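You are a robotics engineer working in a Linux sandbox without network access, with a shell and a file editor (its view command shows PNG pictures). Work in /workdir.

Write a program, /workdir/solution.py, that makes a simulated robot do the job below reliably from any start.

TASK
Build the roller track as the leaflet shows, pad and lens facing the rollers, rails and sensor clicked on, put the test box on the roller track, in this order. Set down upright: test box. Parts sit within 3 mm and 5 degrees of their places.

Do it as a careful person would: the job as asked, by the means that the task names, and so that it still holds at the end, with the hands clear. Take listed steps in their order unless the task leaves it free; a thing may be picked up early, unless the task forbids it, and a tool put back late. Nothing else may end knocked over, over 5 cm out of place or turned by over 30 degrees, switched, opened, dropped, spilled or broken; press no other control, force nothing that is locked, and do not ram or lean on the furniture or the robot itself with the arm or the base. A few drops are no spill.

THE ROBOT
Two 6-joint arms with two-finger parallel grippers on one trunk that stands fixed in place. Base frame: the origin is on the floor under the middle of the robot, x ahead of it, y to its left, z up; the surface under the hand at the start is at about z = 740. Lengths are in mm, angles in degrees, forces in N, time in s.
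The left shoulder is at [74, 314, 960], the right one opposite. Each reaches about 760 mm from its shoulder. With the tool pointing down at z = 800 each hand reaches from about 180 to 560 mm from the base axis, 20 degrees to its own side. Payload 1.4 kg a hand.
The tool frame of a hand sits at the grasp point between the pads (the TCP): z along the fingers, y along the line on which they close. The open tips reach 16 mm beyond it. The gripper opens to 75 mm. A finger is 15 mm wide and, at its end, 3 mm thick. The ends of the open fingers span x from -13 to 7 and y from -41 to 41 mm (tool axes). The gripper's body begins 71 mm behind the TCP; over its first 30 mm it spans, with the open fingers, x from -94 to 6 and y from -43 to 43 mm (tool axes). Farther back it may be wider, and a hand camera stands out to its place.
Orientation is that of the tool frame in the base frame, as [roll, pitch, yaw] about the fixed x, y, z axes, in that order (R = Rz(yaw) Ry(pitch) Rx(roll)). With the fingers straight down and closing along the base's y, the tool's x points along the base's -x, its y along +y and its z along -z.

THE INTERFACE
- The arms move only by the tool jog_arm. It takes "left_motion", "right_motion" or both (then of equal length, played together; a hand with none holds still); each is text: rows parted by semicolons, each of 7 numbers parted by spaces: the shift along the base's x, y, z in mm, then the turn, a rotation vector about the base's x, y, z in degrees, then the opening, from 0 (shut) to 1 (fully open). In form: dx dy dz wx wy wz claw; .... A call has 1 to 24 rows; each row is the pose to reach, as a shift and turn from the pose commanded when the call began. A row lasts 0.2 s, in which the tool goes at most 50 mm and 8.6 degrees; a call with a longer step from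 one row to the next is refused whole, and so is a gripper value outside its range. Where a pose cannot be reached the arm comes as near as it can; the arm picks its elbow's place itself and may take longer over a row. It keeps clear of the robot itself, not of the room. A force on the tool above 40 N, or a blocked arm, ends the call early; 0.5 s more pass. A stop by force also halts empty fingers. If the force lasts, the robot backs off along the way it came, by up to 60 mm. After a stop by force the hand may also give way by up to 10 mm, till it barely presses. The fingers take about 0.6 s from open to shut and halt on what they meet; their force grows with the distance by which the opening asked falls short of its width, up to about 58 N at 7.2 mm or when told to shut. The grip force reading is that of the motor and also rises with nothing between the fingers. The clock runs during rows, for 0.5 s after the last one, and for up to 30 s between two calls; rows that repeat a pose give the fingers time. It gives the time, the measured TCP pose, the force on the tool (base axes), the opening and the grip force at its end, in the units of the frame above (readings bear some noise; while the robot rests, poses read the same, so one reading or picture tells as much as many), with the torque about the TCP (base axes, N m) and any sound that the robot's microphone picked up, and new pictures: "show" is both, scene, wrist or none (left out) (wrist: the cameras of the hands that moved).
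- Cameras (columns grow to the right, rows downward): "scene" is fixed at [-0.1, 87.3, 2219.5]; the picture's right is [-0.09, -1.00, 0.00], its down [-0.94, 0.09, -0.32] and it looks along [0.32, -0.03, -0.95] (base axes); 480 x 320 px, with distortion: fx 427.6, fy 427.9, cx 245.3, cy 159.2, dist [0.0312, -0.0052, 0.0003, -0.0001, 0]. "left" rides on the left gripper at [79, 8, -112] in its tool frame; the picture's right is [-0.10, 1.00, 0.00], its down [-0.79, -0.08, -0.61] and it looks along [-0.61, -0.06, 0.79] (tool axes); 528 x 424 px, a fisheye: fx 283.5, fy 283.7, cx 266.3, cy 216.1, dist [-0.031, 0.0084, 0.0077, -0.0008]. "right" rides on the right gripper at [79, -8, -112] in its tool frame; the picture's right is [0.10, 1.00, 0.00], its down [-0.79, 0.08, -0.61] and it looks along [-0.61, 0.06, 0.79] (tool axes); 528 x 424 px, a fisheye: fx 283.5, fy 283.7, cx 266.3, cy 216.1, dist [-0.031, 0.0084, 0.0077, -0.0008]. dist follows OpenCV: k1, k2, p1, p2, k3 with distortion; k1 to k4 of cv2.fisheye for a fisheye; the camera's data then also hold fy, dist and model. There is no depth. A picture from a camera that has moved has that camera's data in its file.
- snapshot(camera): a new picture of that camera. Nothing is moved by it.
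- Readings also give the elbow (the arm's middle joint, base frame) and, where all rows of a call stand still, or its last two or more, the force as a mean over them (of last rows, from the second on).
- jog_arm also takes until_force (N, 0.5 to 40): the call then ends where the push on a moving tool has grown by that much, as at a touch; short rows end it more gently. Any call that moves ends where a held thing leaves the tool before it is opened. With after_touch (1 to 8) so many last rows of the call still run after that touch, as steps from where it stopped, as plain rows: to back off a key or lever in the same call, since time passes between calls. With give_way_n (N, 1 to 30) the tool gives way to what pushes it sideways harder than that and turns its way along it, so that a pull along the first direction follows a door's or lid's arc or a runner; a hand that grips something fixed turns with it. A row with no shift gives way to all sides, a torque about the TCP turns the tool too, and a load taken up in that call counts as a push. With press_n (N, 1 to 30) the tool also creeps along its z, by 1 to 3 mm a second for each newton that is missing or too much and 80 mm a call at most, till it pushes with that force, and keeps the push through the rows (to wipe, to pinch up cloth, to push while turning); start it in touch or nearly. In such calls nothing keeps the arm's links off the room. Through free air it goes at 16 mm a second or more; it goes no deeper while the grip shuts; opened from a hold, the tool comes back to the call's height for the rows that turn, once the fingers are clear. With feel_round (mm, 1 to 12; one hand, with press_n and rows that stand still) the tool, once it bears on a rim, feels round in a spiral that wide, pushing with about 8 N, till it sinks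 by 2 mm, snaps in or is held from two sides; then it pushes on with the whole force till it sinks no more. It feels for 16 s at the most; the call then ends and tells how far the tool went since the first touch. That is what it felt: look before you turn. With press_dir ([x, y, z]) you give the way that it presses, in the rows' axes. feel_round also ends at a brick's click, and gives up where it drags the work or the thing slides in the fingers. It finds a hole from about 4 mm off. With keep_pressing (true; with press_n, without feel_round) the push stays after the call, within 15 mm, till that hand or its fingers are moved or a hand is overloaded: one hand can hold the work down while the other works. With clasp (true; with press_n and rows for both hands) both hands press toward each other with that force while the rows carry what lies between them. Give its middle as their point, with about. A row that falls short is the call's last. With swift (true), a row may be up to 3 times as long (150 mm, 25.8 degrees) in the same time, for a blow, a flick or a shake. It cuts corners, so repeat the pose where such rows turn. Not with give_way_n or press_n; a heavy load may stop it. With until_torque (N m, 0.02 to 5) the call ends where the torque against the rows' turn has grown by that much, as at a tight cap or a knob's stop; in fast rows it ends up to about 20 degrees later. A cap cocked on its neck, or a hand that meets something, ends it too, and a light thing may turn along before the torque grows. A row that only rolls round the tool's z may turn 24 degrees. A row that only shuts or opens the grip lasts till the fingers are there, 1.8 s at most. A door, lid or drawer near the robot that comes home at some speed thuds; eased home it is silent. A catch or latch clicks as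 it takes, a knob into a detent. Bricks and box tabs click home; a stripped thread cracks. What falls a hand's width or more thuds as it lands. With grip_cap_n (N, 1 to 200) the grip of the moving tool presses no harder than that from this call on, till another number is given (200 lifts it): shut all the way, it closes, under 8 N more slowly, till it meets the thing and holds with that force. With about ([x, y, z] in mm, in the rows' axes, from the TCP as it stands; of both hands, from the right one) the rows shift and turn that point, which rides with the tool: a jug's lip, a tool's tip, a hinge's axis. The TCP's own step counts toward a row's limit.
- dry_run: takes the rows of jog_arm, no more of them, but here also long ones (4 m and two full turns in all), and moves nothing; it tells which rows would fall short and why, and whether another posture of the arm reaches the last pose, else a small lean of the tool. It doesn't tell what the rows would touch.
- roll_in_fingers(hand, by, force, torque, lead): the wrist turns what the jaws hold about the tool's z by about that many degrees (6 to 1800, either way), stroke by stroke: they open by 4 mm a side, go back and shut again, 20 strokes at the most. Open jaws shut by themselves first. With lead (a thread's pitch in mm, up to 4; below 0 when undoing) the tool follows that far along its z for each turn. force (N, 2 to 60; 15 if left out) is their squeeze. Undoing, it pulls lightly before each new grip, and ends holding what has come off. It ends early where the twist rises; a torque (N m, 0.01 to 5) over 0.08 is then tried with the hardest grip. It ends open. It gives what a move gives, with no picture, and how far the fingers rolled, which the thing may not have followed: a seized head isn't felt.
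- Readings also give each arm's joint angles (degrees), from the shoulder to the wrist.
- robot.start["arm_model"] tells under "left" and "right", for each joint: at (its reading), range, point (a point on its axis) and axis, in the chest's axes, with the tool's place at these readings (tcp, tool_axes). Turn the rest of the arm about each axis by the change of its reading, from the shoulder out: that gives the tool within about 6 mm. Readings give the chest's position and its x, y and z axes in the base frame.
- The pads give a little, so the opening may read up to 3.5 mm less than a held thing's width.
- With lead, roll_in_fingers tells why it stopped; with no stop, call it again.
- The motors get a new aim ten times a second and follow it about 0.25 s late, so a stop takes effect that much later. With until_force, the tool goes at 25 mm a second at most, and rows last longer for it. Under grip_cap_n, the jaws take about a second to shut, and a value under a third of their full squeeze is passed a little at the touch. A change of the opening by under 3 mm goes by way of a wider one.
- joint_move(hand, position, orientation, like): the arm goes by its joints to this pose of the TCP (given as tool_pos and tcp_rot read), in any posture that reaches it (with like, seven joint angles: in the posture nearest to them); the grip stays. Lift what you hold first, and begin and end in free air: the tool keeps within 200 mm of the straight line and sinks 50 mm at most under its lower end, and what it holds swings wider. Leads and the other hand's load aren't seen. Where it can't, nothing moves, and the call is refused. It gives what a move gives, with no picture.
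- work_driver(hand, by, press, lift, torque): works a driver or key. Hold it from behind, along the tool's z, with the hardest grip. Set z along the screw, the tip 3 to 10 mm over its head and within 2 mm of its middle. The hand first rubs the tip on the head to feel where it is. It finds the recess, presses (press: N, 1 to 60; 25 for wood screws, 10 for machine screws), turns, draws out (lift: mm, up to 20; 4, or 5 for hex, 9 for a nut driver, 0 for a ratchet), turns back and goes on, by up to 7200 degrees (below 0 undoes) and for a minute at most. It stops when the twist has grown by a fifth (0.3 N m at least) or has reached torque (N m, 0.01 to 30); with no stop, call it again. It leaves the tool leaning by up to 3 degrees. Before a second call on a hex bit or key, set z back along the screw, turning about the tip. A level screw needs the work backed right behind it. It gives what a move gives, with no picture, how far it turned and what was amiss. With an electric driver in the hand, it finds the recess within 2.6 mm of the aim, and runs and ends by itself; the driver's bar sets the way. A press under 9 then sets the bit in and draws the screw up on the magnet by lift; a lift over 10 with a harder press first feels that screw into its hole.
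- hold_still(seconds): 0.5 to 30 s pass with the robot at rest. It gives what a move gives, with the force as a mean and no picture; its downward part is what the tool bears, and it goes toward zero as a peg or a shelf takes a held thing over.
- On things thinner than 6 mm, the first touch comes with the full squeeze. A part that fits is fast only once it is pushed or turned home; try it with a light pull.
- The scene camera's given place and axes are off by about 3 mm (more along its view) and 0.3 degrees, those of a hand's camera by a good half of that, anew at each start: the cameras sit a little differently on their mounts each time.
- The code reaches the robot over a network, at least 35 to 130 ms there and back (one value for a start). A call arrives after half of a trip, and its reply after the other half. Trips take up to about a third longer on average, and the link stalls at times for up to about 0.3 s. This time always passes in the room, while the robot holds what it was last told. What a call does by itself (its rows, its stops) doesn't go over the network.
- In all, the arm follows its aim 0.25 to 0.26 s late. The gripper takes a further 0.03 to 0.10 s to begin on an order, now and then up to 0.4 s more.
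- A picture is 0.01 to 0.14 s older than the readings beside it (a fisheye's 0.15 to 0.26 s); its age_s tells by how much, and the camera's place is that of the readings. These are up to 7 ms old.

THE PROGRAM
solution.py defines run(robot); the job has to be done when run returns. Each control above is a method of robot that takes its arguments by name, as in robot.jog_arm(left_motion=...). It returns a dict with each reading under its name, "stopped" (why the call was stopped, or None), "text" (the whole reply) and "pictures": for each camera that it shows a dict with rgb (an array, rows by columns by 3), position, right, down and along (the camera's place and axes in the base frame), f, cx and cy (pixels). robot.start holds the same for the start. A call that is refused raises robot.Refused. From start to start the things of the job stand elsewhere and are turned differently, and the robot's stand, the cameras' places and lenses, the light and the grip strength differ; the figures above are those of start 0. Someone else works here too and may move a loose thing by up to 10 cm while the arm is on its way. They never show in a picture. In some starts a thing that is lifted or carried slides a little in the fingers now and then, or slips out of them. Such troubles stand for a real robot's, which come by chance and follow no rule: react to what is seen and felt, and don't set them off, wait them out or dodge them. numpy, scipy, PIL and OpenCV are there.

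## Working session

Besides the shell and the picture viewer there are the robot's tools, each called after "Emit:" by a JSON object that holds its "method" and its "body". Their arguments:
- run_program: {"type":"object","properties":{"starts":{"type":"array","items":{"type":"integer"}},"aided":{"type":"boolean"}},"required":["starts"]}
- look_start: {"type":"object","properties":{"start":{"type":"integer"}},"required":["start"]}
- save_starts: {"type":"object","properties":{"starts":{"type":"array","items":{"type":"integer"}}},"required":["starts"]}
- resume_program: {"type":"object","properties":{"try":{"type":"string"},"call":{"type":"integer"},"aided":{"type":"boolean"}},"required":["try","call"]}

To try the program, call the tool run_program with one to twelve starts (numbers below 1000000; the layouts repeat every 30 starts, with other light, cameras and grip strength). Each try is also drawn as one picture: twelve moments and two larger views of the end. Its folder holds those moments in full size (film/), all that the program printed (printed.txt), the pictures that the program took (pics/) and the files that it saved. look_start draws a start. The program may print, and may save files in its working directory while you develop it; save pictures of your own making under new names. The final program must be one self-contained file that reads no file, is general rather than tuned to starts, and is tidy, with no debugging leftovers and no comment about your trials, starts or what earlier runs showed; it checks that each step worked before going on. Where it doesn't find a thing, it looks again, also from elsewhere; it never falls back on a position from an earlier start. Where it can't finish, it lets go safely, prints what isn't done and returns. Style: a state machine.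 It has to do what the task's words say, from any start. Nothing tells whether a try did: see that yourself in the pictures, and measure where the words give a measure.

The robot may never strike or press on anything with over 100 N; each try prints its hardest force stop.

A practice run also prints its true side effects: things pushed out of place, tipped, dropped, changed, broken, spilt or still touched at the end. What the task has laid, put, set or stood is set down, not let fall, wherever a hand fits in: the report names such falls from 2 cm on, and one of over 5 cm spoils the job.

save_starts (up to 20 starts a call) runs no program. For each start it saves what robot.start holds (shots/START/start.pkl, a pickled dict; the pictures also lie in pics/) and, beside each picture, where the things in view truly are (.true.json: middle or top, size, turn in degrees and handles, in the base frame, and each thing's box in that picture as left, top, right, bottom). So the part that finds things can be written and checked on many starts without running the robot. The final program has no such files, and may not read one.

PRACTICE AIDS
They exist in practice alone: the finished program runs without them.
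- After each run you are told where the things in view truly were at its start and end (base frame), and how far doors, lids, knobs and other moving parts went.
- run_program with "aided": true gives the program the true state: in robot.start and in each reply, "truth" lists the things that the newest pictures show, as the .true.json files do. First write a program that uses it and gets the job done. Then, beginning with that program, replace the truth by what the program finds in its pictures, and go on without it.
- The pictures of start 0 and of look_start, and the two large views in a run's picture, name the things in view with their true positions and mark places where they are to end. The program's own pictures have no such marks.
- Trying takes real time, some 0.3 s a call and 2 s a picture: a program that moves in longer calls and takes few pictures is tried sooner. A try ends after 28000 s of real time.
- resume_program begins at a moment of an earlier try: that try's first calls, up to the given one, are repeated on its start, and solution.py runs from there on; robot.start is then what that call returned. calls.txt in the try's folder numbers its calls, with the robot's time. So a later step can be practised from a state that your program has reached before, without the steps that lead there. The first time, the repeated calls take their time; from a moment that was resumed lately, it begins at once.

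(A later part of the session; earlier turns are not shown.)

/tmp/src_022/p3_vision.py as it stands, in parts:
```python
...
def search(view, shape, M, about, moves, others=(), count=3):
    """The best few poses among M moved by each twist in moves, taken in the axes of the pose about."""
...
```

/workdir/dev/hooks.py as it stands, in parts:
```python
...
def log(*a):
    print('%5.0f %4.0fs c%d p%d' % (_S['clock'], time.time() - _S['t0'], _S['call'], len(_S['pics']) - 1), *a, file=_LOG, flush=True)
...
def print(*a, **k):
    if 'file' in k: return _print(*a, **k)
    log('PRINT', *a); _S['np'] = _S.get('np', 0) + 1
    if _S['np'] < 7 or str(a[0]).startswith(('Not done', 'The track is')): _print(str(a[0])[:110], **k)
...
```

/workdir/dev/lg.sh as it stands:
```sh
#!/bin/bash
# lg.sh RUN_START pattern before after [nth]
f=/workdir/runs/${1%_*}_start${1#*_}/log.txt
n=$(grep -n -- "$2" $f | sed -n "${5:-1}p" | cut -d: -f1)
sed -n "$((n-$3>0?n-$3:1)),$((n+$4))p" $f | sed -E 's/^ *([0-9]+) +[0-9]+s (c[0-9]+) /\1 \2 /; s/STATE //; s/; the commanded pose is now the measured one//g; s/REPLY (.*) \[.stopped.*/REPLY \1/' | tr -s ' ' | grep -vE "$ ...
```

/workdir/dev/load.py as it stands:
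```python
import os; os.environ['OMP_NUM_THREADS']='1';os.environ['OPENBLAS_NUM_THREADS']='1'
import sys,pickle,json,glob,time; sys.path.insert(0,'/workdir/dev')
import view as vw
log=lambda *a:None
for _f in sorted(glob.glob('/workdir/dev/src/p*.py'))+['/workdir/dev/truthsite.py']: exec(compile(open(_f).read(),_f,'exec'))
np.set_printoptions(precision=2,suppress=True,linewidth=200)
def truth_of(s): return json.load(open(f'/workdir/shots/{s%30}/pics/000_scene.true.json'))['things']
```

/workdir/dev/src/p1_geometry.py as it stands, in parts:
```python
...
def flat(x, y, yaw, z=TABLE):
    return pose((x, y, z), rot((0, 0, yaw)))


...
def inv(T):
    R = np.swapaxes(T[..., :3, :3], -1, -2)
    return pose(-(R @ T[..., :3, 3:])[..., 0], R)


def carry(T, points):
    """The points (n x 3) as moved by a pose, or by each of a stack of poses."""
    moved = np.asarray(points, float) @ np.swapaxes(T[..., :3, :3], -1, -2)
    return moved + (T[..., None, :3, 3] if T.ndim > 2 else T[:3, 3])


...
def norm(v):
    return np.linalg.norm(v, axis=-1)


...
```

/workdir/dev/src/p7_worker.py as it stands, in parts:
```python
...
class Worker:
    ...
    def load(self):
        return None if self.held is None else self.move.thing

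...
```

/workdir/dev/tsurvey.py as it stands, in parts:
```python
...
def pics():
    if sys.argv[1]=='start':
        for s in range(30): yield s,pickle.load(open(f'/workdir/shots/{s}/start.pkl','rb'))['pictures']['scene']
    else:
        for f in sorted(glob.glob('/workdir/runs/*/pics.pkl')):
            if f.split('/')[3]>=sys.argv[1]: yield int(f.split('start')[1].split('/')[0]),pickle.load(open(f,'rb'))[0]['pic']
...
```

Emit:
{"method": "run_program", "body": {"starts": [119,30000,30003,30005,30009,30011,30014,30017,30020,30022,30026,30029], "aided": true}}

```text
start 119: the program ran to its end; ended at 1164 s after 544 calls; force stops 0; side effects: none; picture: runs/023_start119/film.png
truly, at the start (base frame, mm): track roller middle [289.0, 465.0, 766.0], turned 167.0 degrees; track roller middle [330.0, 456.0, 766.0], turned 167.0 degrees; track roller middle [412.0, 438.0, 766.0], turned 167.0 degrees; track roller middle [453.0, 429.0, 766.0], turned 167.0 degrees; track roller middle [494.0, 419.0, 766.0], turned 167.0 degrees; brake roller middle [371.0, 447.0, 766.0], turned 167.0 degrees; track roller middle [535.0, 410.0, 766.0], turned 167.0 degrees; end stop middle [452.0, -152.0, 771.0], turned -4.0 degrees; guide rail middle [179.0, 125.0, 753.0], turned -91.0 degrees; guide rail middle [248.0, 113.0, 753.0], turned -75.0 degrees; photo sensor middle [209.0, -151.0, 765.0], turned 66.0 degrees; test box middle [314.0, -155.0, 775.0], turned 23.0 degrees; roller track top [405.0, 109.0, 796.0], turned -90.0 degrees; roller cradle middle [411.0, 438.0, 754.0], turned -103.0 degrees
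truly, at the end (base frame, mm): track roller middle [405.0, -18.0, 784.0], turned 90.0 degrees; track roller middle [403.0, 67.0, 784.0], turned 90.0 degrees; track roller middle [404.0, 109.0, 784.0], turned 90.0 degrees; track roller middle [405.0, 151.0, 784.0], turned 90.0 degrees; track roller middle [404.0, 193.0, 784.0], turned 90.0 degrees; brake roller middle [404.0, 25.0, 784.0], turned 90.0 degrees; track roller middle [405.0, 235.0, 784.0], turned 90.0 degrees; end stop middle [405.0, -50.0, 799.0], turned -90.0 degrees; guide rail middle [338.0, 109.0, 811.0], turned -90.0 degrees; guide rail middle [472.0, 109.0, 811.0], turned -90.0 degrees; photo sensor middle [505.0, 46.0, 823.0], turned -91.0 degrees; test box middle [405.0, 108.0, 831.0], turned 90.0 degrees
grasp: the grip is 59.2 mm wide, not 55
grasp: the grip is 58.9 mm wide, not 55
The track is built and the test box is on it.

start 30000: the program ran to its end; ended at 891 s after 467 calls; force stops 0; side effects: none; picture: runs/023_start30000/film.png
truly, at the start (base frame, mm): track roller middle [408.0, 396.0, 766.0], turned 180.0 degrees; track roller middle [450.0, 396.0, 766.0], turned 180.0 degrees; track roller middle [534.0, 396.0, 766.0], turned 180.0 degrees; track roller middle [576.0, 396.0, 766.0], turned 180.0 degrees; track roller middle [618.0, 396.0, 766.0], turned 180.0 degrees; brake roller middle [492.0, 396.0, 766.0], turned 180.0 degrees; track roller middle [660.0, 396.0, 766.0], turned 180.0 degrees; end stop middle [537.0, -377.0, 771.0], turned -88.0 degrees; guide rail middle [301.0, -61.0, 753.0], turned -100.0 degrees; guide rail middle [378.0, -21.0, 753.0], turned -85.0 degrees; photo sensor middle [531.0, -167.0, 765.0], turned -114.0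 degrees; test box middle [373.0, -326.0, 775.0], turned -161.0 degrees; roller track top [505.0, 59.0, 796.0], turned -90.0 degrees; roller cradle middle [533.0, 396.0, 754.0], turned -90.0 degrees
truly, at the end (base frame, mm): track roller middle [503.0, -67.0, 784.0], turned -90.0 degrees; track roller middle [504.0, 17.0, 784.0], turned 90.0 degrees; track roller middle [504.0, 59.0, 784.0], turned -90.0 degrees; track roller middle [505.0, 101.0, 784.0], turned 90.0 degrees; track roller middle [505.0, 143.0, 784.0], turned 90.0 degrees; brake roller middle [503.0, -25.0, 784.0], turned 90.0 degrees; track roller middle [504.0, 185.0, 784.0], turned -90.0 degrees; end stop middle [537.0, -377.0, 771.0], turned -88.0 degrees; guide rail middle [572.0, 58.0, 811.0], turned -90.0 degrees; guide rail middle [585.0, -15.0, 756.0], turned -90.0 degrees; photo sensor middle [531.0, -167.0, 765.0], turned -114.0 degrees; test box middle [373.0, -326.0, 775.0], turned -161.0 degrees; roller track top [505.0, 59.0, 796.0], turned -90.0 degrees
align: dropped guide rail
align: dropped guide rail
approach: the guide rail is not where it should be
approach: the guide rail is not where it should be
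approach: the guide rail is not where it should be
approach: the guide rail is not where it should be
Not done: guide rail, end stop, photo sensor, test box

start 30003: the program ran to its end; ended at 1860 s after 1084 calls; force stops 0; side effects: none; picture: runs/023_start30003/film.png
truly, at the start (base frame, mm): track roller middle [276.0, 257.0, 766.0], turned -173.0 degrees; track roller middle [318.0, 261.0, 766.0], turned -173.0 degrees; track roller middle [401.0, 271.0, 766.0], turned -173.0 degrees; track roller middle [443.0, 276.0, 766.0], turned -173.0 degrees; track roller middle [484.0, 281.0, 766.0], turned -173.0 degrees; brake roller middle [359.0, 266.0, 766.0], turned -173.0 degrees; track roller middle [526.0, 285.0, 766.0], turned -173.0 degrees; end stop middle [559.0, -302.0, 771.0], turned -64.0 degrees; guide rail middle [248.0, -70.0, 753.0], turned 73.0 degrees; guide rail middle [316.0, 148.0, 753.0], turned 178.0 degrees; photo sensor middle [278.0, -421.0, 765.0], turned 57.0 degrees; test box middle [265.0, -296.0, 775.0], turned 163.0 degrees; roller track top [405.0, -41.0, 796.0], turned -90.0 degrees; roller cradle middle [400.0, 271.0, 754.0], turned -83.0 degrees
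truly, at the end (base frame, mm): track roller middle [406.0, 85.0, 784.0], turned -90.0 degrees; track roller middle [404.0, 43.0, 784.0], turned -90.0 degrees; track roller middle [404.0, 1.0, 784.0], turned -90.0 degrees; track roller middle [403.0, -167.0, 784.0], turned -90.0 degrees; track roller middle [404.0, -83.0, 784.0], turned -90.0 degrees; brake roller middle [403.0, -125.0, 784.0], turned -90.0 degrees; track roller middle [405.0, -41.0, 784.0], turned -90.0 degrees; end stop middle [559.0, -302.0, 771.0], turned -64.0 degrees; guide rail middle [506.0, 20.0, 779.0], turned 81.0 degrees; guide rail middle [510.0, -441.0, 753.0], turned -180.0 degrees; photo sensor middle [278.0, -421.0, 765.0], turned 57.0 degrees; test box middle [265.0, -296.0, 775.0], turned 163.0 degrees; roller track top [405.0, -41.0, 796.0], turned -90.0 degrees
grasp: the grip is 0.1 mm wide, not 14
offer: the right arm stopped: out of reach
offer: the right arm stopped: out of reach
offer: the right arm stopped: out of reach
offer: the right arm stopped: out of reach
offer: the right arm stopped: out of reach
Not done: guide rail, guide rail, end stop, photo sensor, test box

start 30005: the program ran to its end; ended at 1862 s after 760 calls; force stops 0; side effects: none; picture: runs/023_start30005/film.png
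truly, at the start (base frame, mm): track roller middle [283.0, 211.0, 766.0], turned -171.0 degrees; track roller middle [325.0, 217.0, 766.0], turned -171.0 degrees; track roller middle [408.0, 230.0, 766.0], turned -171.0 degrees; track roller middle [449.0, 236.0, 766.0], turned -171.0 degrees; track roller middle [491.0, 242.0, 766.0], turned -171.0 degrees; brake roller middle [366.0, 223.0, 766.0], turned -171.0 degrees; track roller middle [532.0, 249.0, 766.0], turned -171.0 degrees; end stop middle [383.0, -435.0, 771.0], turned 79.0 degrees; guide rail middle [256.0, -146.0, 753.0], turned 96.0 degrees; guide rail middle [329.0, -137.0, 753.0], turned -92.0 degrees; photo sensor middle [632.0, -380.0, 765.0], turned -57.0 degrees; test box middle [454.0, -335.0, 775.0], turned 36.0 degrees; roller track top [455.0, -91.0, 796.0], turned -90.0 degrees; roller cradle middle [407.0, 230.0, 754.0], turned -81.0 degrees
truly, at the end (base frame, mm): track roller middle [455.0, 35.0, 784.0], turned -90.0 degrees; track roller middle [454.0, -217.0, 784.0], turned 90.0 degrees; track roller middle [454.0, -133.0, 784.0], turned -90.0 degrees; track roller middle [454.0, -91.0, 784.0], turned -90.0 degrees; track roller middle [454.0, -49.0, 784.0], turned -90.0 degrees; brake roller middle [453.0, -175.0, 784.0], turned 90.0 degrees; track roller middle [455.0, -7.0, 784.0], turned -90.0 degrees; end stop middle [383.0, -435.0, 771.0], turned 79.0 degrees; guide rail middle [545.0, -69.0, 799.0], turned 67.0 degrees; guide rail middle [586.0, -65.0, 783.0], turned -128.0 degrees; photo sensor middle [632.0, -380.0, 765.0], turned -57.0 degrees; test box middle [454.0, -335.0, 775.0], turned 36.0 degrees; roller track top [455.0, -91.0, 796.0], turned -90.0 degrees
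align: dropped guide rail
approach: the guide rail is not where it was
approach: the guide rail is not where it was
approach: the guide rail is not where it was
approach: the guide rail is not where it was
approach: the guide rail is not where it was
Not done: guide rail, guide rail, end stop, photo sensor, test box

start 30009: the program ran to its end; ended at 881 s after 460 calls; force stops 0; side effects: none; picture: runs/023_start30009/film.png
truly, at the start (base frame, mm): track roller middle [208.0, 349.0, 766.0], turned 171.0 degrees; track roller middle [250.0, 343.0, 766.0], turned 171.0 degrees; track roller middle [333.0, 330.0, 766.0], turned 171.0 degrees; track roller middle [375.0, 324.0, 766.0], turned 171.0 degrees; track roller middle [416.0, 317.0, 766.0], turned 171.0 degrees; brake roller middle [292.0, 336.0, 766.0], turned 171.0 degrees; track roller middle [458.0, 311.0, 766.0], turned 171.0 degrees; end stop middle [262.0, -279.0, 771.0], turned 174.0 degrees; guide rail middle [274.0, -23.0, 753.0], turned -84.0 degrees; guide rail middle [196.0, -10.0, 753.0], turned -89.0 degrees; photo sensor middle [467.0, -275.0, 765.0], turned 154.0 degrees; test box middle [441.0, -427.0, 775.0], turned -4.0 degrees; roller track top [405.0, 9.0, 796.0], turned -90.0 degrees; roller cradle middle [332.0, 330.0, 754.0], turned -99.0 degrees; leaflet middle [670.0, -28.0, 873.0], turned -102.0 degrees
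truly, at the end (base frame, mm): track roller middle [405.0, 135.0, 784.0], turned -90.0 degrees; track roller middle [407.0, 93.0, 784.0], turned 90.0 degrees; track roller middle [404.0, 51.0, 784.0], turned 90.0 degrees; track roller middle [403.0, -117.0, 784.0], turned -90.0 degrees; track roller middle [405.0, -33.0, 784.0], turned 90.0 degrees; brake roller middle [403.0, -75.0, 784.0], turned -90.0 degrees; track roller middle [403.0, 9.0, 784.0], turned 90.0 degrees; end stop middle [404.0, -151.0, 799.0], turned -90.0 degrees; guide rail middle [472.0, 9.0, 811.0], turned -90.0 degrees; guide rail middle [338.0, 9.0, 811.0], turned -90.0 degrees; photo sensor middle [520.0, -9.0, 749.0], turned -97.0 degrees; test box middle [441.0, -427.0, 775.0], turned -4.0 degrees; roller track top [405.0, 9.0, 796.0], turned -90.0 degrees; roller cradle middle [333.0, 330.0, 754.0], turned -99.0 degrees
align: dropped guide rail
align: dropped guide rail
align: dropped end stop
align: dropped photo sensor
inspect: the photo sensor is not where it fell
There is no way to place the photo sensor.
Not done: photo sensor, test box

start 30011: the program ran to its end; ended at 734 s after 421 calls; force stops 0; side effects: none; picture: runs/023_start30011/film.png
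truly, at the start (base frame, mm): track roller middle [392.0, 365.0, 766.0], turned 157.0 degrees; track roller middle [430.0, 348.0, 766.0], turned 157.0 degrees; track roller middle [507.0, 315.0, 766.0], turned 157.0 degrees; track roller middle [546.0, 298.0, 766.0], turned 157.0 degrees; track roller middle [584.0, 282.0, 766.0], turned 157.0 degrees; brake roller middle [469.0, 331.0, 766.0], turned 157.0 degrees; track roller middle [623.0, 265.0, 766.0], turned 157.0 degrees; end stop middle [528.0, 13.0, 771.0], turned 7.0 degrees; guide rail middle [306.0, -7.0, 753.0], turned -91.0 degrees; guide rail middle [370.0, -65.0, 753.0], turned 78.0 degrees; photo sensor middle [532.0, -282.0, 765.0], turned -139.0 degrees; test box middle [580.0, -441.0, 775.0], turned -1.0 degrees; roller track top [505.0, 9.0, 796.0], turned -90.0 degrees; roller cradle middle [507.0, 315.0, 754.0], turned -113.0 degrees
truly, at the end (base frame, mm): track roller middle [503.0, -117.0, 784.0], turned -90.0 degrees; track roller middle [504.0, -33.0, 784.0], turned -90.0 degrees; track roller middle [503.0, 9.0, 784.0], turned 90.0 degrees; track roller middle [504.0, 51.0, 784.0], turned -90.0 degrees; track roller middle [504.0, 93.0, 784.0], turned 90.0 degrees; brake roller middle [503.0, -75.0, 784.0], turned 90.0 degrees; track roller middle [504.0, 135.0, 784.0], turned 90.0 degrees; end stop middle [404.0, -338.0, 771.0], turned -150.0 degrees; guide rail middle [572.0, 9.0, 811.0], turned -90.0 degrees; guide rail middle [481.0, -4.0, 809.0], turned 83.0 degrees; photo sensor middle [532.0, -282.0, 765.0], turned -139.0 degrees; test box middle [580.0, -441.0, 775.0], turned -1.0 degrees; roller track top [505.0, 9.0, 796.0], turned -90.0 degrees
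align: dropped guide rail
align: dropped guide rail
grasp: the guide rail is not where it should be
grasp: the grip is 13.5 mm wide, not 26
approach: the guide rail is not where it should be
approach: the guide rail is not where it should be
Not done: guide rail, end stop, photo sensor, test box

start 30014: the program ran to its end; ended at 578 s after 353 calls; force stops 0; side effects: none; picture: runs/023_start30014/film.png
truly, at the start (base frame, mm): track roller middle [414.0, 314.0, 766.0], turned -168.0 degrees; track roller middle [455.0, 323.0, 766.0], turned -168.0 degrees; track roller middle [537.0, 340.0, 766.0], turned -168.0 degrees; track roller middle [578.0, 349.0, 766.0], turned -168.0 degrees; track roller middle [619.0, 357.0, 766.0], turned -168.0 degrees; brake roller middle [496.0, 332.0, 766.0], turned -168.0 degrees; track roller middle [660.0, 366.0, 766.0], turned -168.0 degrees; end stop middle [569.0, -292.0, 771.0], turned -92.0 degrees; guide rail middle [248.0, 99.0, 753.0], turned -91.0 degrees; guide rail middle [326.0, 53.0, 753.0], turned -87.0 degrees; photo sensor middle [594.0, -196.0, 765.0], turned -171.0 degrees; test box middle [360.0, -306.0, 775.0], turned 69.0 degrees; roller track top [455.0, 9.0, 796.0], turned -90.0 degrees; roller cradle middle [536.0, 340.0, 754.0], turned -78.0 degrees
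truly, at the end (base frame, mm): track roller middle [453.0, -117.0, 784.0], turned -90.0 degrees; track roller middle [454.0, -33.0, 784.0], turned -90.0 degrees; track roller middle [454.0, 9.0, 784.0], turned -90.0 degrees; track roller middle [454.0, 51.0, 784.0], turned -90.0 degrees; track roller middle [456.0, 93.0, 784.0], turned 90.0 degrees; brake roller middle [453.0, -75.0, 784.0], turned -90.0 degrees; track roller middle [455.0, 135.0, 784.0], turned 90.0 degrees; end stop middle [436.0, -165.0, 807.0], turned -91.0 degrees; guide rail middle [388.0, 9.0, 811.0], turned -90.0 degrees; guide rail middle [522.0, 9.0, 811.0], turned -90.0 degrees; photo sensor middle [594.0, -196.0, 765.0], turned -171.0 degrees; test box middle [360.0, -306.0, 775.0], turned 69.0 degrees; roller track top [455.0, 9.0, 796.0], turned -90.0 degrees
align: dropped guide rail
The guide rail is not in its place.
align: dropped guide rail
align: dropped end stop
There is no way to place the end stop.
Not done: end stop, photo sensor, test box

start 30017: the program ran to its end; ended at 483 s after 296 calls; force stops 0; side effects: none; picture: runs/023_start30017/film.png
truly, at the start (base frame, mm): track roller middle [400.0, 230.0, 766.0], turned -163.0 degrees; track roller middle [441.0, 242.0, 766.0], turned -163.0 degrees; track roller middle [521.0, 267.0, 766.0], turned -163.0 degrees; track roller middle [561.0, 280.0, 766.0], turned -163.0 degrees; track roller middle [601.0, 292.0, 766.0], turned -163.0 degrees; brake roller middle [481.0, 255.0, 766.0], turned -163.0 degrees; track roller middle [641.0, 305.0, 766.0], turned -163.0 degrees; end stop middle [403.0, -470.0, 771.0], turned -150.0 degrees; guide rail middle [302.0, 94.0, 753.0],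 turned -82.0 degrees; guide rail middle [368.0, -55.0, 753.0], turned -91.0 degrees; photo sensor middle [478.0, -73.0, 765.0], turned -7.0 degrees; test box middle [386.0, -343.0, 775.0], turned 171.0 degrees; roller track top [505.0, -41.0, 796.0], turned -90.0 degrees
truly, at the end (base frame, mm): track roller middle [504.0, -167.0, 784.0], turned -90.0 degrees; track roller middle [504.0, -83.0, 784.0], turned -90.0 degrees; track roller middle [503.0, -41.0, 784.0], turned -90.0 degrees; track roller middle [504.0, 1.0, 784.0], turned -90.0 degrees; track roller middle [505.0, 43.0, 784.0], turned -90.0 degrees; brake roller middle [504.0, -125.0, 784.0], turned -90.0 degrees; track roller middle [505.0, 85.0, 784.0], turned -90.0 degrees; end stop middle [403.0, -470.0, 771.0], turned -150.0 degrees; guide rail middle [302.0, 94.0, 753.0], turned -82.0 degrees; guide rail middle [595.0, -46.0, 795.0], turned -101.0 degrees; photo sensor middle [554.0, -340.0, 765.0], turned -30.0 degrees; test box middle [386.0, -343.0, 775.0], turned 171.0 degrees; roller track top [505.0, -41.0, 796.0], turned -90.0 degrees
align: dropped guide rail
approach: the guide rail is not where it should be
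There is no way to place the guide rail.
Not done: guide rail, guide rail, end stop, photo sensor, test box

start 30020: the program ran to its end; ended at 647 s after 389 calls; force stops 0; side effects: none; picture: runs/023_start30020/film.png
truly, at the start (base frame, mm): track roller middle [298.0, 452.0, 766.0], turned 155.0 degrees; track roller middle [336.0, 434.0, 766.0], turned 155.0 degrees; track roller middle [412.0, 398.0, 766.0], turned 155.0 degrees; track roller middle [450.0, 381.0, 766.0], turned 155.0 degrees; track roller middle [489.0, 363.0, 766.0], turned 155.0 degrees; brake roller middle [374.0, 416.0, 766.0], turned 155.0 degrees; track roller middle [527.0, 345.0, 766.0], turned 155.0 degrees; end stop middle [445.0, -366.0, 771.0], turned 127.0 degrees; guide rail middle [227.0, 69.0, 753.0], turned 92.0 degrees; guide rail middle [290.0, 92.0, 753.0], turned -100.0 degrees; photo sensor middle [262.0, -323.0, 765.0], turned 90.0 degrees; test box middle [433.0, -242.0, 775.0], turned 170.0 degrees; roller track top [455.0, 59.0, 796.0], turned -90.0 degrees; roller cradle middle [412.0, 399.0, 754.0], turned -115.0 degrees
truly, at the end (base frame, mm): track roller middle [455.0, -67.0, 784.0], turned 90.0 degrees; track roller middle [454.0, 17.0, 784.0], turned 90.0 degrees; track roller middle [455.0, 59.0, 784.0], turned 90.0 degrees; track roller middle [454.0, 101.0, 784.0], turned 90.0 degrees; track roller middle [455.0, 143.0, 784.0], turned 90.0 degrees; brake roller middle [453.0, -25.0, 784.0], turned 90.0 degrees; track roller middle [454.0, 185.0, 784.0], turned 90.0 degrees; end stop middle [453.0, -168.0, 749.0], turned -161.0 degrees; guide rail middle [388.0, 59.0, 811.0], turned 90.0 degrees; guide rail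 middle [522.0, 59.0, 811.0], turned 90.0 degrees; photo sensor middle [262.0, -323.0, 765.0], turned 90.0 degrees; test box middle [433.0, -242.0, 775.0], turned 171.0 degrees; roller track top [455.0, 59.0, 796.0], turned -90.0 degrees; roller cradle middle [412.0, 398.0, 754.0], turned -115.0 degrees
align: dropped guide rail
align: dropped guide rail
align: dropped end stop
There is no way to place the end stop.
Not done: end stop, photo sensor, test box

start 30022: the program ran to its end; ended at 684 s after 405 calls; force stops 0; side effects: none; picture: runs/023_start30022/film.png
truly, at the start (base frame, mm): track roller middle [289.0, 126.0, 766.0], turned -161.0 degrees; track roller middle [329.0, 139.0, 766.0], turned -161.0 degrees; track roller middle [408.0, 167.0, 766.0], turned -161.0 degrees; track roller middle [448.0, 181.0, 766.0], turned -161.0 degrees; track roller middle [488.0, 194.0, 766.0], turned -161.0 degrees; brake roller middle [369.0, 153.0, 766.0], turned -161.0 degrees; track roller middle [528.0, 208.0, 766.0], turned -161.0 degrees; end stop middle [312.0, -541.0, 771.0], turned 150.0 degrees; guide rail middle [250.0, -143.0, 753.0], turned -87.0 degrees; guide rail middle [329.0, -185.0, 753.0], turned -85.0 degrees; photo sensor middle [579.0, -163.0, 765.0], turned -131.0 degrees; test box middle [429.0, -521.0, 775.0], turned 113.0 degrees; roller track top [455.0, -141.0, 796.0], turned -90.0 degrees; roller cradle middle [408.0, 167.0, 754.0], turned -71.0 degrees
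truly, at the end (base frame, mm): track roller middle [454.0, -184.0, 784.0], turned 90.0 degrees; track roller middle [454.0, -267.0, 784.0], turned 90.0 degrees; track roller middle [454.0, -141.0, 784.0], turned -90.0 degrees; track roller middle [455.0, -99.0, 784.0], turned -90.0 degrees; track roller middle [454.0, -57.0, 784.0], turned -90.0 degrees; brake roller middle [453.0, -225.0, 784.0], turned 90.0 degrees; track roller middle [454.0, -15.0, 784.0], turned -90.0 degrees; end stop middle [436.0, -344.0, 749.0], turned -85.0 degrees; guide rail middle [388.0, -141.0, 811.0], turned -90.0 degrees; guide rail middle [522.0, -141.0, 811.0], turned 90.0 degrees; photo sensor middle [579.0, -163.0, 765.0], turned -131.0 degrees; test box middle [429.0, -521.0, 775.0], turned 113.0 degrees; roller track top [455.0, -141.0, 796.0], turned -90.0 degrees
align: dropped guide rail
The guide rail is not in its place.
align: dropped guide rail
align: dropped end stop
There is no way to place the end stop.
Not done: end stop, photo sensor, test box

start 30026: the program ran to its end; ended at 1268 s after 725 calls; force stops 0; side effects: none; picture: runs/023_start30026/film.png
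truly, at the start (base frame, mm): track roller middle [316.0, 236.0, 766.0], turned 178.0 degrees; track roller middle [358.0, 235.0, 766.0], turned 178.0 degrees; track roller middle [442.0, 232.0, 766.0], turned 178.0 degrees; track roller middle [484.0, 231.0, 766.0], turned 178.0 degrees; track roller middle [526.0, 230.0, 766.0], turned 178.0 degrees; brake roller middle [400.0, 233.0, 766.0], turned 178.0 degrees; track roller middle [568.0, 228.0, 766.0], turned 178.0 degrees; end stop middle [469.0, -364.0, 771.0], turned -158.0 degrees; guide rail middle [276.0, -112.0, 753.0], turned -89.0 degrees; guide rail middle [339.0, -90.0, 753.0], turned -89.0 degrees; photo sensor middle [410.0, -221.0, 765.0], turned -44.0 degrees; test box middle [245.0, -376.0, 775.0], turned -91.0 degrees; roller track top [455.0, -41.0, 796.0], turned -90.0 degrees; roller cradle middle [441.0, 232.0, 754.0], turned -92.0 degrees
truly, at the end (base frame, mm): track roller middle [455.0, 43.0, 784.0], turned -90.0 degrees; track roller middle [454.0, -167.0, 784.0], turned -90.0 degrees; track roller middle [453.0, -83.0, 784.0], turned -90.0 degrees; track roller middle [455.0, -41.0, 784.0], turned -90.0 degrees; track roller middle [454.0, 1.0, 784.0], turned -90.0 degrees; brake roller middle [453.0, -125.0, 784.0], turned -90.0 degrees; track roller middle [455.0, 85.0, 784.0], turned 90.0 degrees; end stop middle [455.0, -201.0, 799.0], turned -90.0 degrees; guide rail middle [522.0, -41.0, 811.0], turned -90.0 degrees; guide rail middle [388.0, -41.0, 811.0], turned -90.0 degrees; photo sensor middle [555.0, -104.0, 823.0], turned -90.0 degrees; test box middle [456.0, -41.0, 831.0], turned -90.0 degrees
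align: dropped guide rail
align: dropped guide rail
align: dropped end stop
align: dropped photo sensor
align: dropped test box
The track is built and the test box is on it.

start 30029: the program ran to its end; ended at 850 s after 471 calls; force stops 0; side effects: none; picture: runs/023_start30029/film.png
truly, at the start (base frame, mm): track roller middle [289.0, 465.0, 766.0], turned 167.0 degrees; track roller middle [330.0, 456.0, 766.0], turned 167.0 degrees; track roller middle [412.0, 438.0, 766.0], turned 167.0 degrees; track roller middle [453.0, 429.0, 766.0], turned 167.0 degrees; track roller middle [494.0, 420.0, 766.0], turned 167.0 degrees; brake roller middle [371.0, 447.0, 766.0], turned 167.0 degrees; track roller middle [535.0, 410.0, 766.0], turned 167.0 degrees; end stop middle [452.0, -152.0, 771.0], turned -4.0 degrees; guide rail middle [179.0, 125.0, 753.0], turned -91.0 degrees; guide rail middle [248.0, 113.0, 753.0], turned -75.0 degrees; photo sensor middle [209.0, -151.0, 765.0], turned 66.0 degrees; test box middle [314.0, -155.0, 775.0], turned 23.0 degrees; roller track top [405.0, 109.0, 796.0], turned -90.0 degrees; roller cradle middle [411.0, 438.0, 754.0], turned -103.0 degrees; leaflet middle [717.0, -14.0, 873.0], turned -90.0 degrees
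truly, at the end (base frame, mm): track roller middle [403.0, -17.0, 784.0], turned 90.0 degrees; track roller middle [403.0, 67.0, 784.0], turned 90.0 degrees; track roller middle [406.0, 109.0, 784.0], turned 90.0 degrees; track roller middle [406.0, 151.0, 784.0], turned 90.0 degrees; track roller middle [403.0, 193.0, 784.0], turned 90.0 degrees; brake roller middle [404.0, 25.0, 784.0], turned 90.0 degrees; track roller middle [404.0, 235.0, 784.0], turned 90.0 degrees; end stop middle [452.0, -152.0, 771.0], turned -4.0 degrees; guide rail middle [179.0, 125.0, 753.0], turned -91.0 degrees; guide rail middle [512.0, 102.0, 790.0], turned -131.0 degrees; photo sensor middle [209.0, -151.0, 765.0], turned 66.0 degrees; test box middle [314.0, -155.0, 775.0], turned 23.0 degrees; roller track top [405.0, 109.0, 796.0], turned -90.0 degrees; roller cradle middle [412.0, 438.0, 754.0], turned -103.0 degrees
align: dropped guide rail
approach: the guide rail is not where it was
approach: the guide rail is not where it was
approach: the guide rail is not where it was
approach: the guide rail is not where it was
offer: the guide rail is not seen in the hand
Not done: guide rail, guide rail, end stop, photo sensor, test box
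```

```bash
cd /workdir/dev; cat > tdrops.py <<'E'
from thand import *
import re
for d in sorted(glob.glob(f'/workdir/runs/{sys.argv[1]}_start*')):
    P=pickle.load(open(d+'/pics.pkl','rb')); st=int(d.split('start')[1]); L=open(d+'/log.txt').read().split('\n')
    fr=[o for o in truth_of(st) if o['name']=='roller track'][0]; F=flat(*fr['top'][:2],-90)
    for k,l in enumerate(L):
        m=re.search(r' p(\d+) PRINT (align: dropped|grasp: the grip is 0|.*left the tool)',l)
        if not m: continue
        i=int(m[1])+1; p=P[i]; s=p['state']; name=s['things'][s['target']][0]; T0=F@inv(s['frame'])@s['things'][s['target']][1]
        os_=[o for q in P[i:i+3] for o in q['truth'] if o['name']==name]
        prev=[o['centre'] for q in P[max(0,i-6):i] for o in q['truth'] if o['name']==name]
        o=next((o for o in os_ if all(norm(np.array(o['centre'])-c)>3 for c in prev)),os_[0])
        nxt=next((x for x in L[k+1:] if 'STATE approach' in x or 'no way' in x or 'END' in x or 'STATE judge' in x),'')
        j=int(re.search(r' p(\d+) ',nxt)[1]); 
        b=re.search(r'(seat|via) \[([^\]]*)\]',nxt)
        bel=np.round(carry(inv(s['frame']),np.array(b[2].split(),float))) if b else nxt[22:60]
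        print(st,i,name,'true',np.round(carry(inv(F),o['centre'])),'tilt',o['tilt'],'yaw',(o['yaw']+90+180)%360-180,'| views',j-i+1,b and b[1],bel)
E
python3 tdrops.py 023; X='fit n|colour|lie ' W=220 ./lg.sh 023_30003 'the grip is 0' 3 45
```

```text
30000 56 guide rail true [74. 80. 16.] tilt 0 yaw 0.0 | views 17 seat [ 120. -204.   13.]
30000 77 guide rail true [62. 80. 69.] tilt 92 yaw -11.0 | views 1 via [94. 85. 64.]
30003 57 guide rail true [  35. -179.    7.] tilt 90 yaw 161.0 | views 2 via [  35. -179.    7.]
30003 85 guide rail true [  39. -173.    7.] tilt 90 yaw 152.0 | views 1 via [ -56. -122.    7.]
30003 101 guide rail true [-27.  88.  48.] tilt 135 yaw 172.0 | views 1 via [ 37. 115.   7.]
30003 108 guide rail true [-70. 211.   7.] tilt 90 yaw 8.0 | views 1 via [-70. 214.   7.]
30005 63 guide rail true [-26. 131.  43.] tilt 74 yaw -38.0 | views 1 via [-15. 153.   7.]
30005 151 guide rail true [-22.  90.  59.] tilt 69 yaw 157.0 | views 1 None PRINT There is no way to place the gui
30009 56 guide rail true [15. 42. 69.] tilt 0 yaw -3.0 | views 1 seat [15. 43. 68.]
30009 67 guide rail true [  13. -115.   13.] tilt 0 yaw 2.0 | views 1 seat [  13. -115.   13.]
30009 77 end stop true [249.  14.   8.] tilt 84 yaw 5.0 | views 2 via [249.  15.  11.]
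30009 96 photo sensor true [ 18. 115.   9.] tilt 90 yaw -7.0 | views 4 None RINT There is no way to place the phot
30011 61 guide rail true [-13.  24.  63.] tilt 90 yaw -7.0 | views 1 via [-13.  24.  62.]
30011 81 guide rail true [ 10. -37.  70.] tilt 52 yaw 171.0 | views 1 via [ 11. -34.  59.]
30014 59 guide rail true [-16.  51.  71.] tilt 2 yaw 17.0 | views 1 None TATE judge
30014 69 guide rail true [ 36. -30.  69.] tilt 0 yaw -2.0 | views 1 seat [ 36. -30.  69.]
30014 79 end stop true [174. -19.  67.] tilt 33 yaw -1.0 | views 2 None RINT There is no way to place the end 
30017 64 guide rail true [ 5. 90. 55.] tilt 26 yaw -11.0 | views 1 via [ 1. 73. 67.]
30020 52 guide rail true [ 6. 61. 71.] tilt 1 yaw -38.0 | views 1 seat [ 6. 61. 70.]
30020 62 guide rail true [  6. -44.  63.] tilt 90 yaw -180.0 | views 1 via [  6. -44.  62.]
30020 83 end stop true [227.  -2.   9.] tilt 90 yaw -71.0 | views 1 None RINT There is no way to place the end 
30022 53 guide rail true [-3. 66. 71.] tilt 0 yaw 18.0 | views 1 None TATE judge
30022 65 guide rail true [ -20. -129.    7.] tilt 90 yaw 10.0 | views 1 via [ -20. -129.    7.]
30022 84 end stop true [203. -19.   9.] tilt 90 yaw 5.0 | views 1 None RINT There is no way to place the end 
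30026 59 guide rail true [-32.  40.  63.] tilt 90 yaw 1.0 | views 1 via [-32.  42.  61.]
30026 79 guide rail true [   8. -182.    7.] tilt 90 yaw -4.0 | views 1 via [   7. -182.    7.]
30026 97 end stop true [152.   3.  80.] tilt 16 yaw 0.0 | views 5 via [142.   6.  85.]
30026 117 photo sensor true [ 44. 145.   9.] tilt 90 yaw -141.0 | views 1 via [ 43. 144.  10.]
30026 139 test box true [-30. -13.  84.] tilt 90 yaw -176.0 | views 1 via [-30. -13.  82.]
30029 55 guide rail true [  8. 106.  50.] tilt 108 yaw -41.0 | views 1 seat [ 30. 135.  13.]
359 c228 p56 hover [ 0.4 -2.1 -1.4 0. 0.2 -0. ]
361 c229 p56 down [ 0.6 0.5 0.3 0. 0. -0. ]
364 c231 p56 PRINT grasp: the grip is 0.1 mm wide, not 14
364 c231 p56 recover
366 c233 p56 look_again
```

```bash
cd /workdir/dev; ls; wc -l src/*; cat build.sh; cat lg.sh; cat ed.py
```

```text
aided.py
all.pkl
base0.py
build.sh
dbg1.py
drop.py
e.py
e1.py
e2.py
e3.py
e4.py
e5.py
e6.py
ed.py
fitall.py
fitframe.py
frame.pkl
hooks.py
kin.py
kin0.py
leaf.pkl
lg.sh
load.py
m.py
old_p7_job.py
part.sh
pp.py
show.py
src
t.py
t1.py
t10.py
t2.py
t3.py
t4.py
t5.py
t6.py
t7.py
t8.py
t9.py
tdrops.py
tfall.py
tfeet.py
tgrey.py
thand.py
tlie.py
topple.py
tplan.py
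troller.py
truthsite.py
tsurvey.py
view.py
vis.py
x1.py
   192 src/p1_geometry.py
   288 src/p2_models.py
   189 src/p3_vision.py
   189 src/p4_arm.py
   476 src/p5_planner.py
   283 src/p6_survey.py
   247 src/p7_worker.py
   451 src/p8_job.py
  2315 total
#!/bin/bash
# build.sh [extra dev files...]; 'final' builds without hooks
cd /workdir/dev
if [ "$1" = final ]; then cat src/p*.py | grep -v '^ *log(' > ../solution.py; else cat src/p*.py hooks.py "$@" > ../solution.py; fi
python3 -m py_compile ../solution.py && wc -l ../solution.py
#!/bin/bash
# lg.sh RUN_START pattern before after [nth]
f=/workdir/runs/${1%_*}_start${1#*_}/log.txt
n=$(grep -n -- "$2" $f | sed -n "${5:-1}p" | cut -d: -f1)
sed -n "$((n-$3>0?n-$3:1)),$((n+$4))p" $f | sed -E 's/^ *([0-9]+) +[0-9]+s (c[0-9]+) /\1 \2 /; s/STATE //; s/; the commanded pose is now the measured one//g; s/REPLY (.*) \[.stopped.*/REPLY \1/' | tr -s ' ' | grep -vE "${X:-zzzz}" | cut -c1-${W:-170}
def edit(p,*pairs):
    p='/workdir/dev/'+p if p.endswith('.py') else __import__('glob').glob(f'/workdir/dev/src/{p}_*.py')[0]
    s=open(p).read()
    for pair in pairs:
        if len(pair)==2:
            a,b=pair; assert s.count(a)>=1,(p,a); s=s.replace(a,b)
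        else:
            a,z,b=pair; i=s.index(a); j=s.index(z,i+1) if z else len(s); s=s[:i]+b+s[j:]
    open(p,'w').write(s)
```

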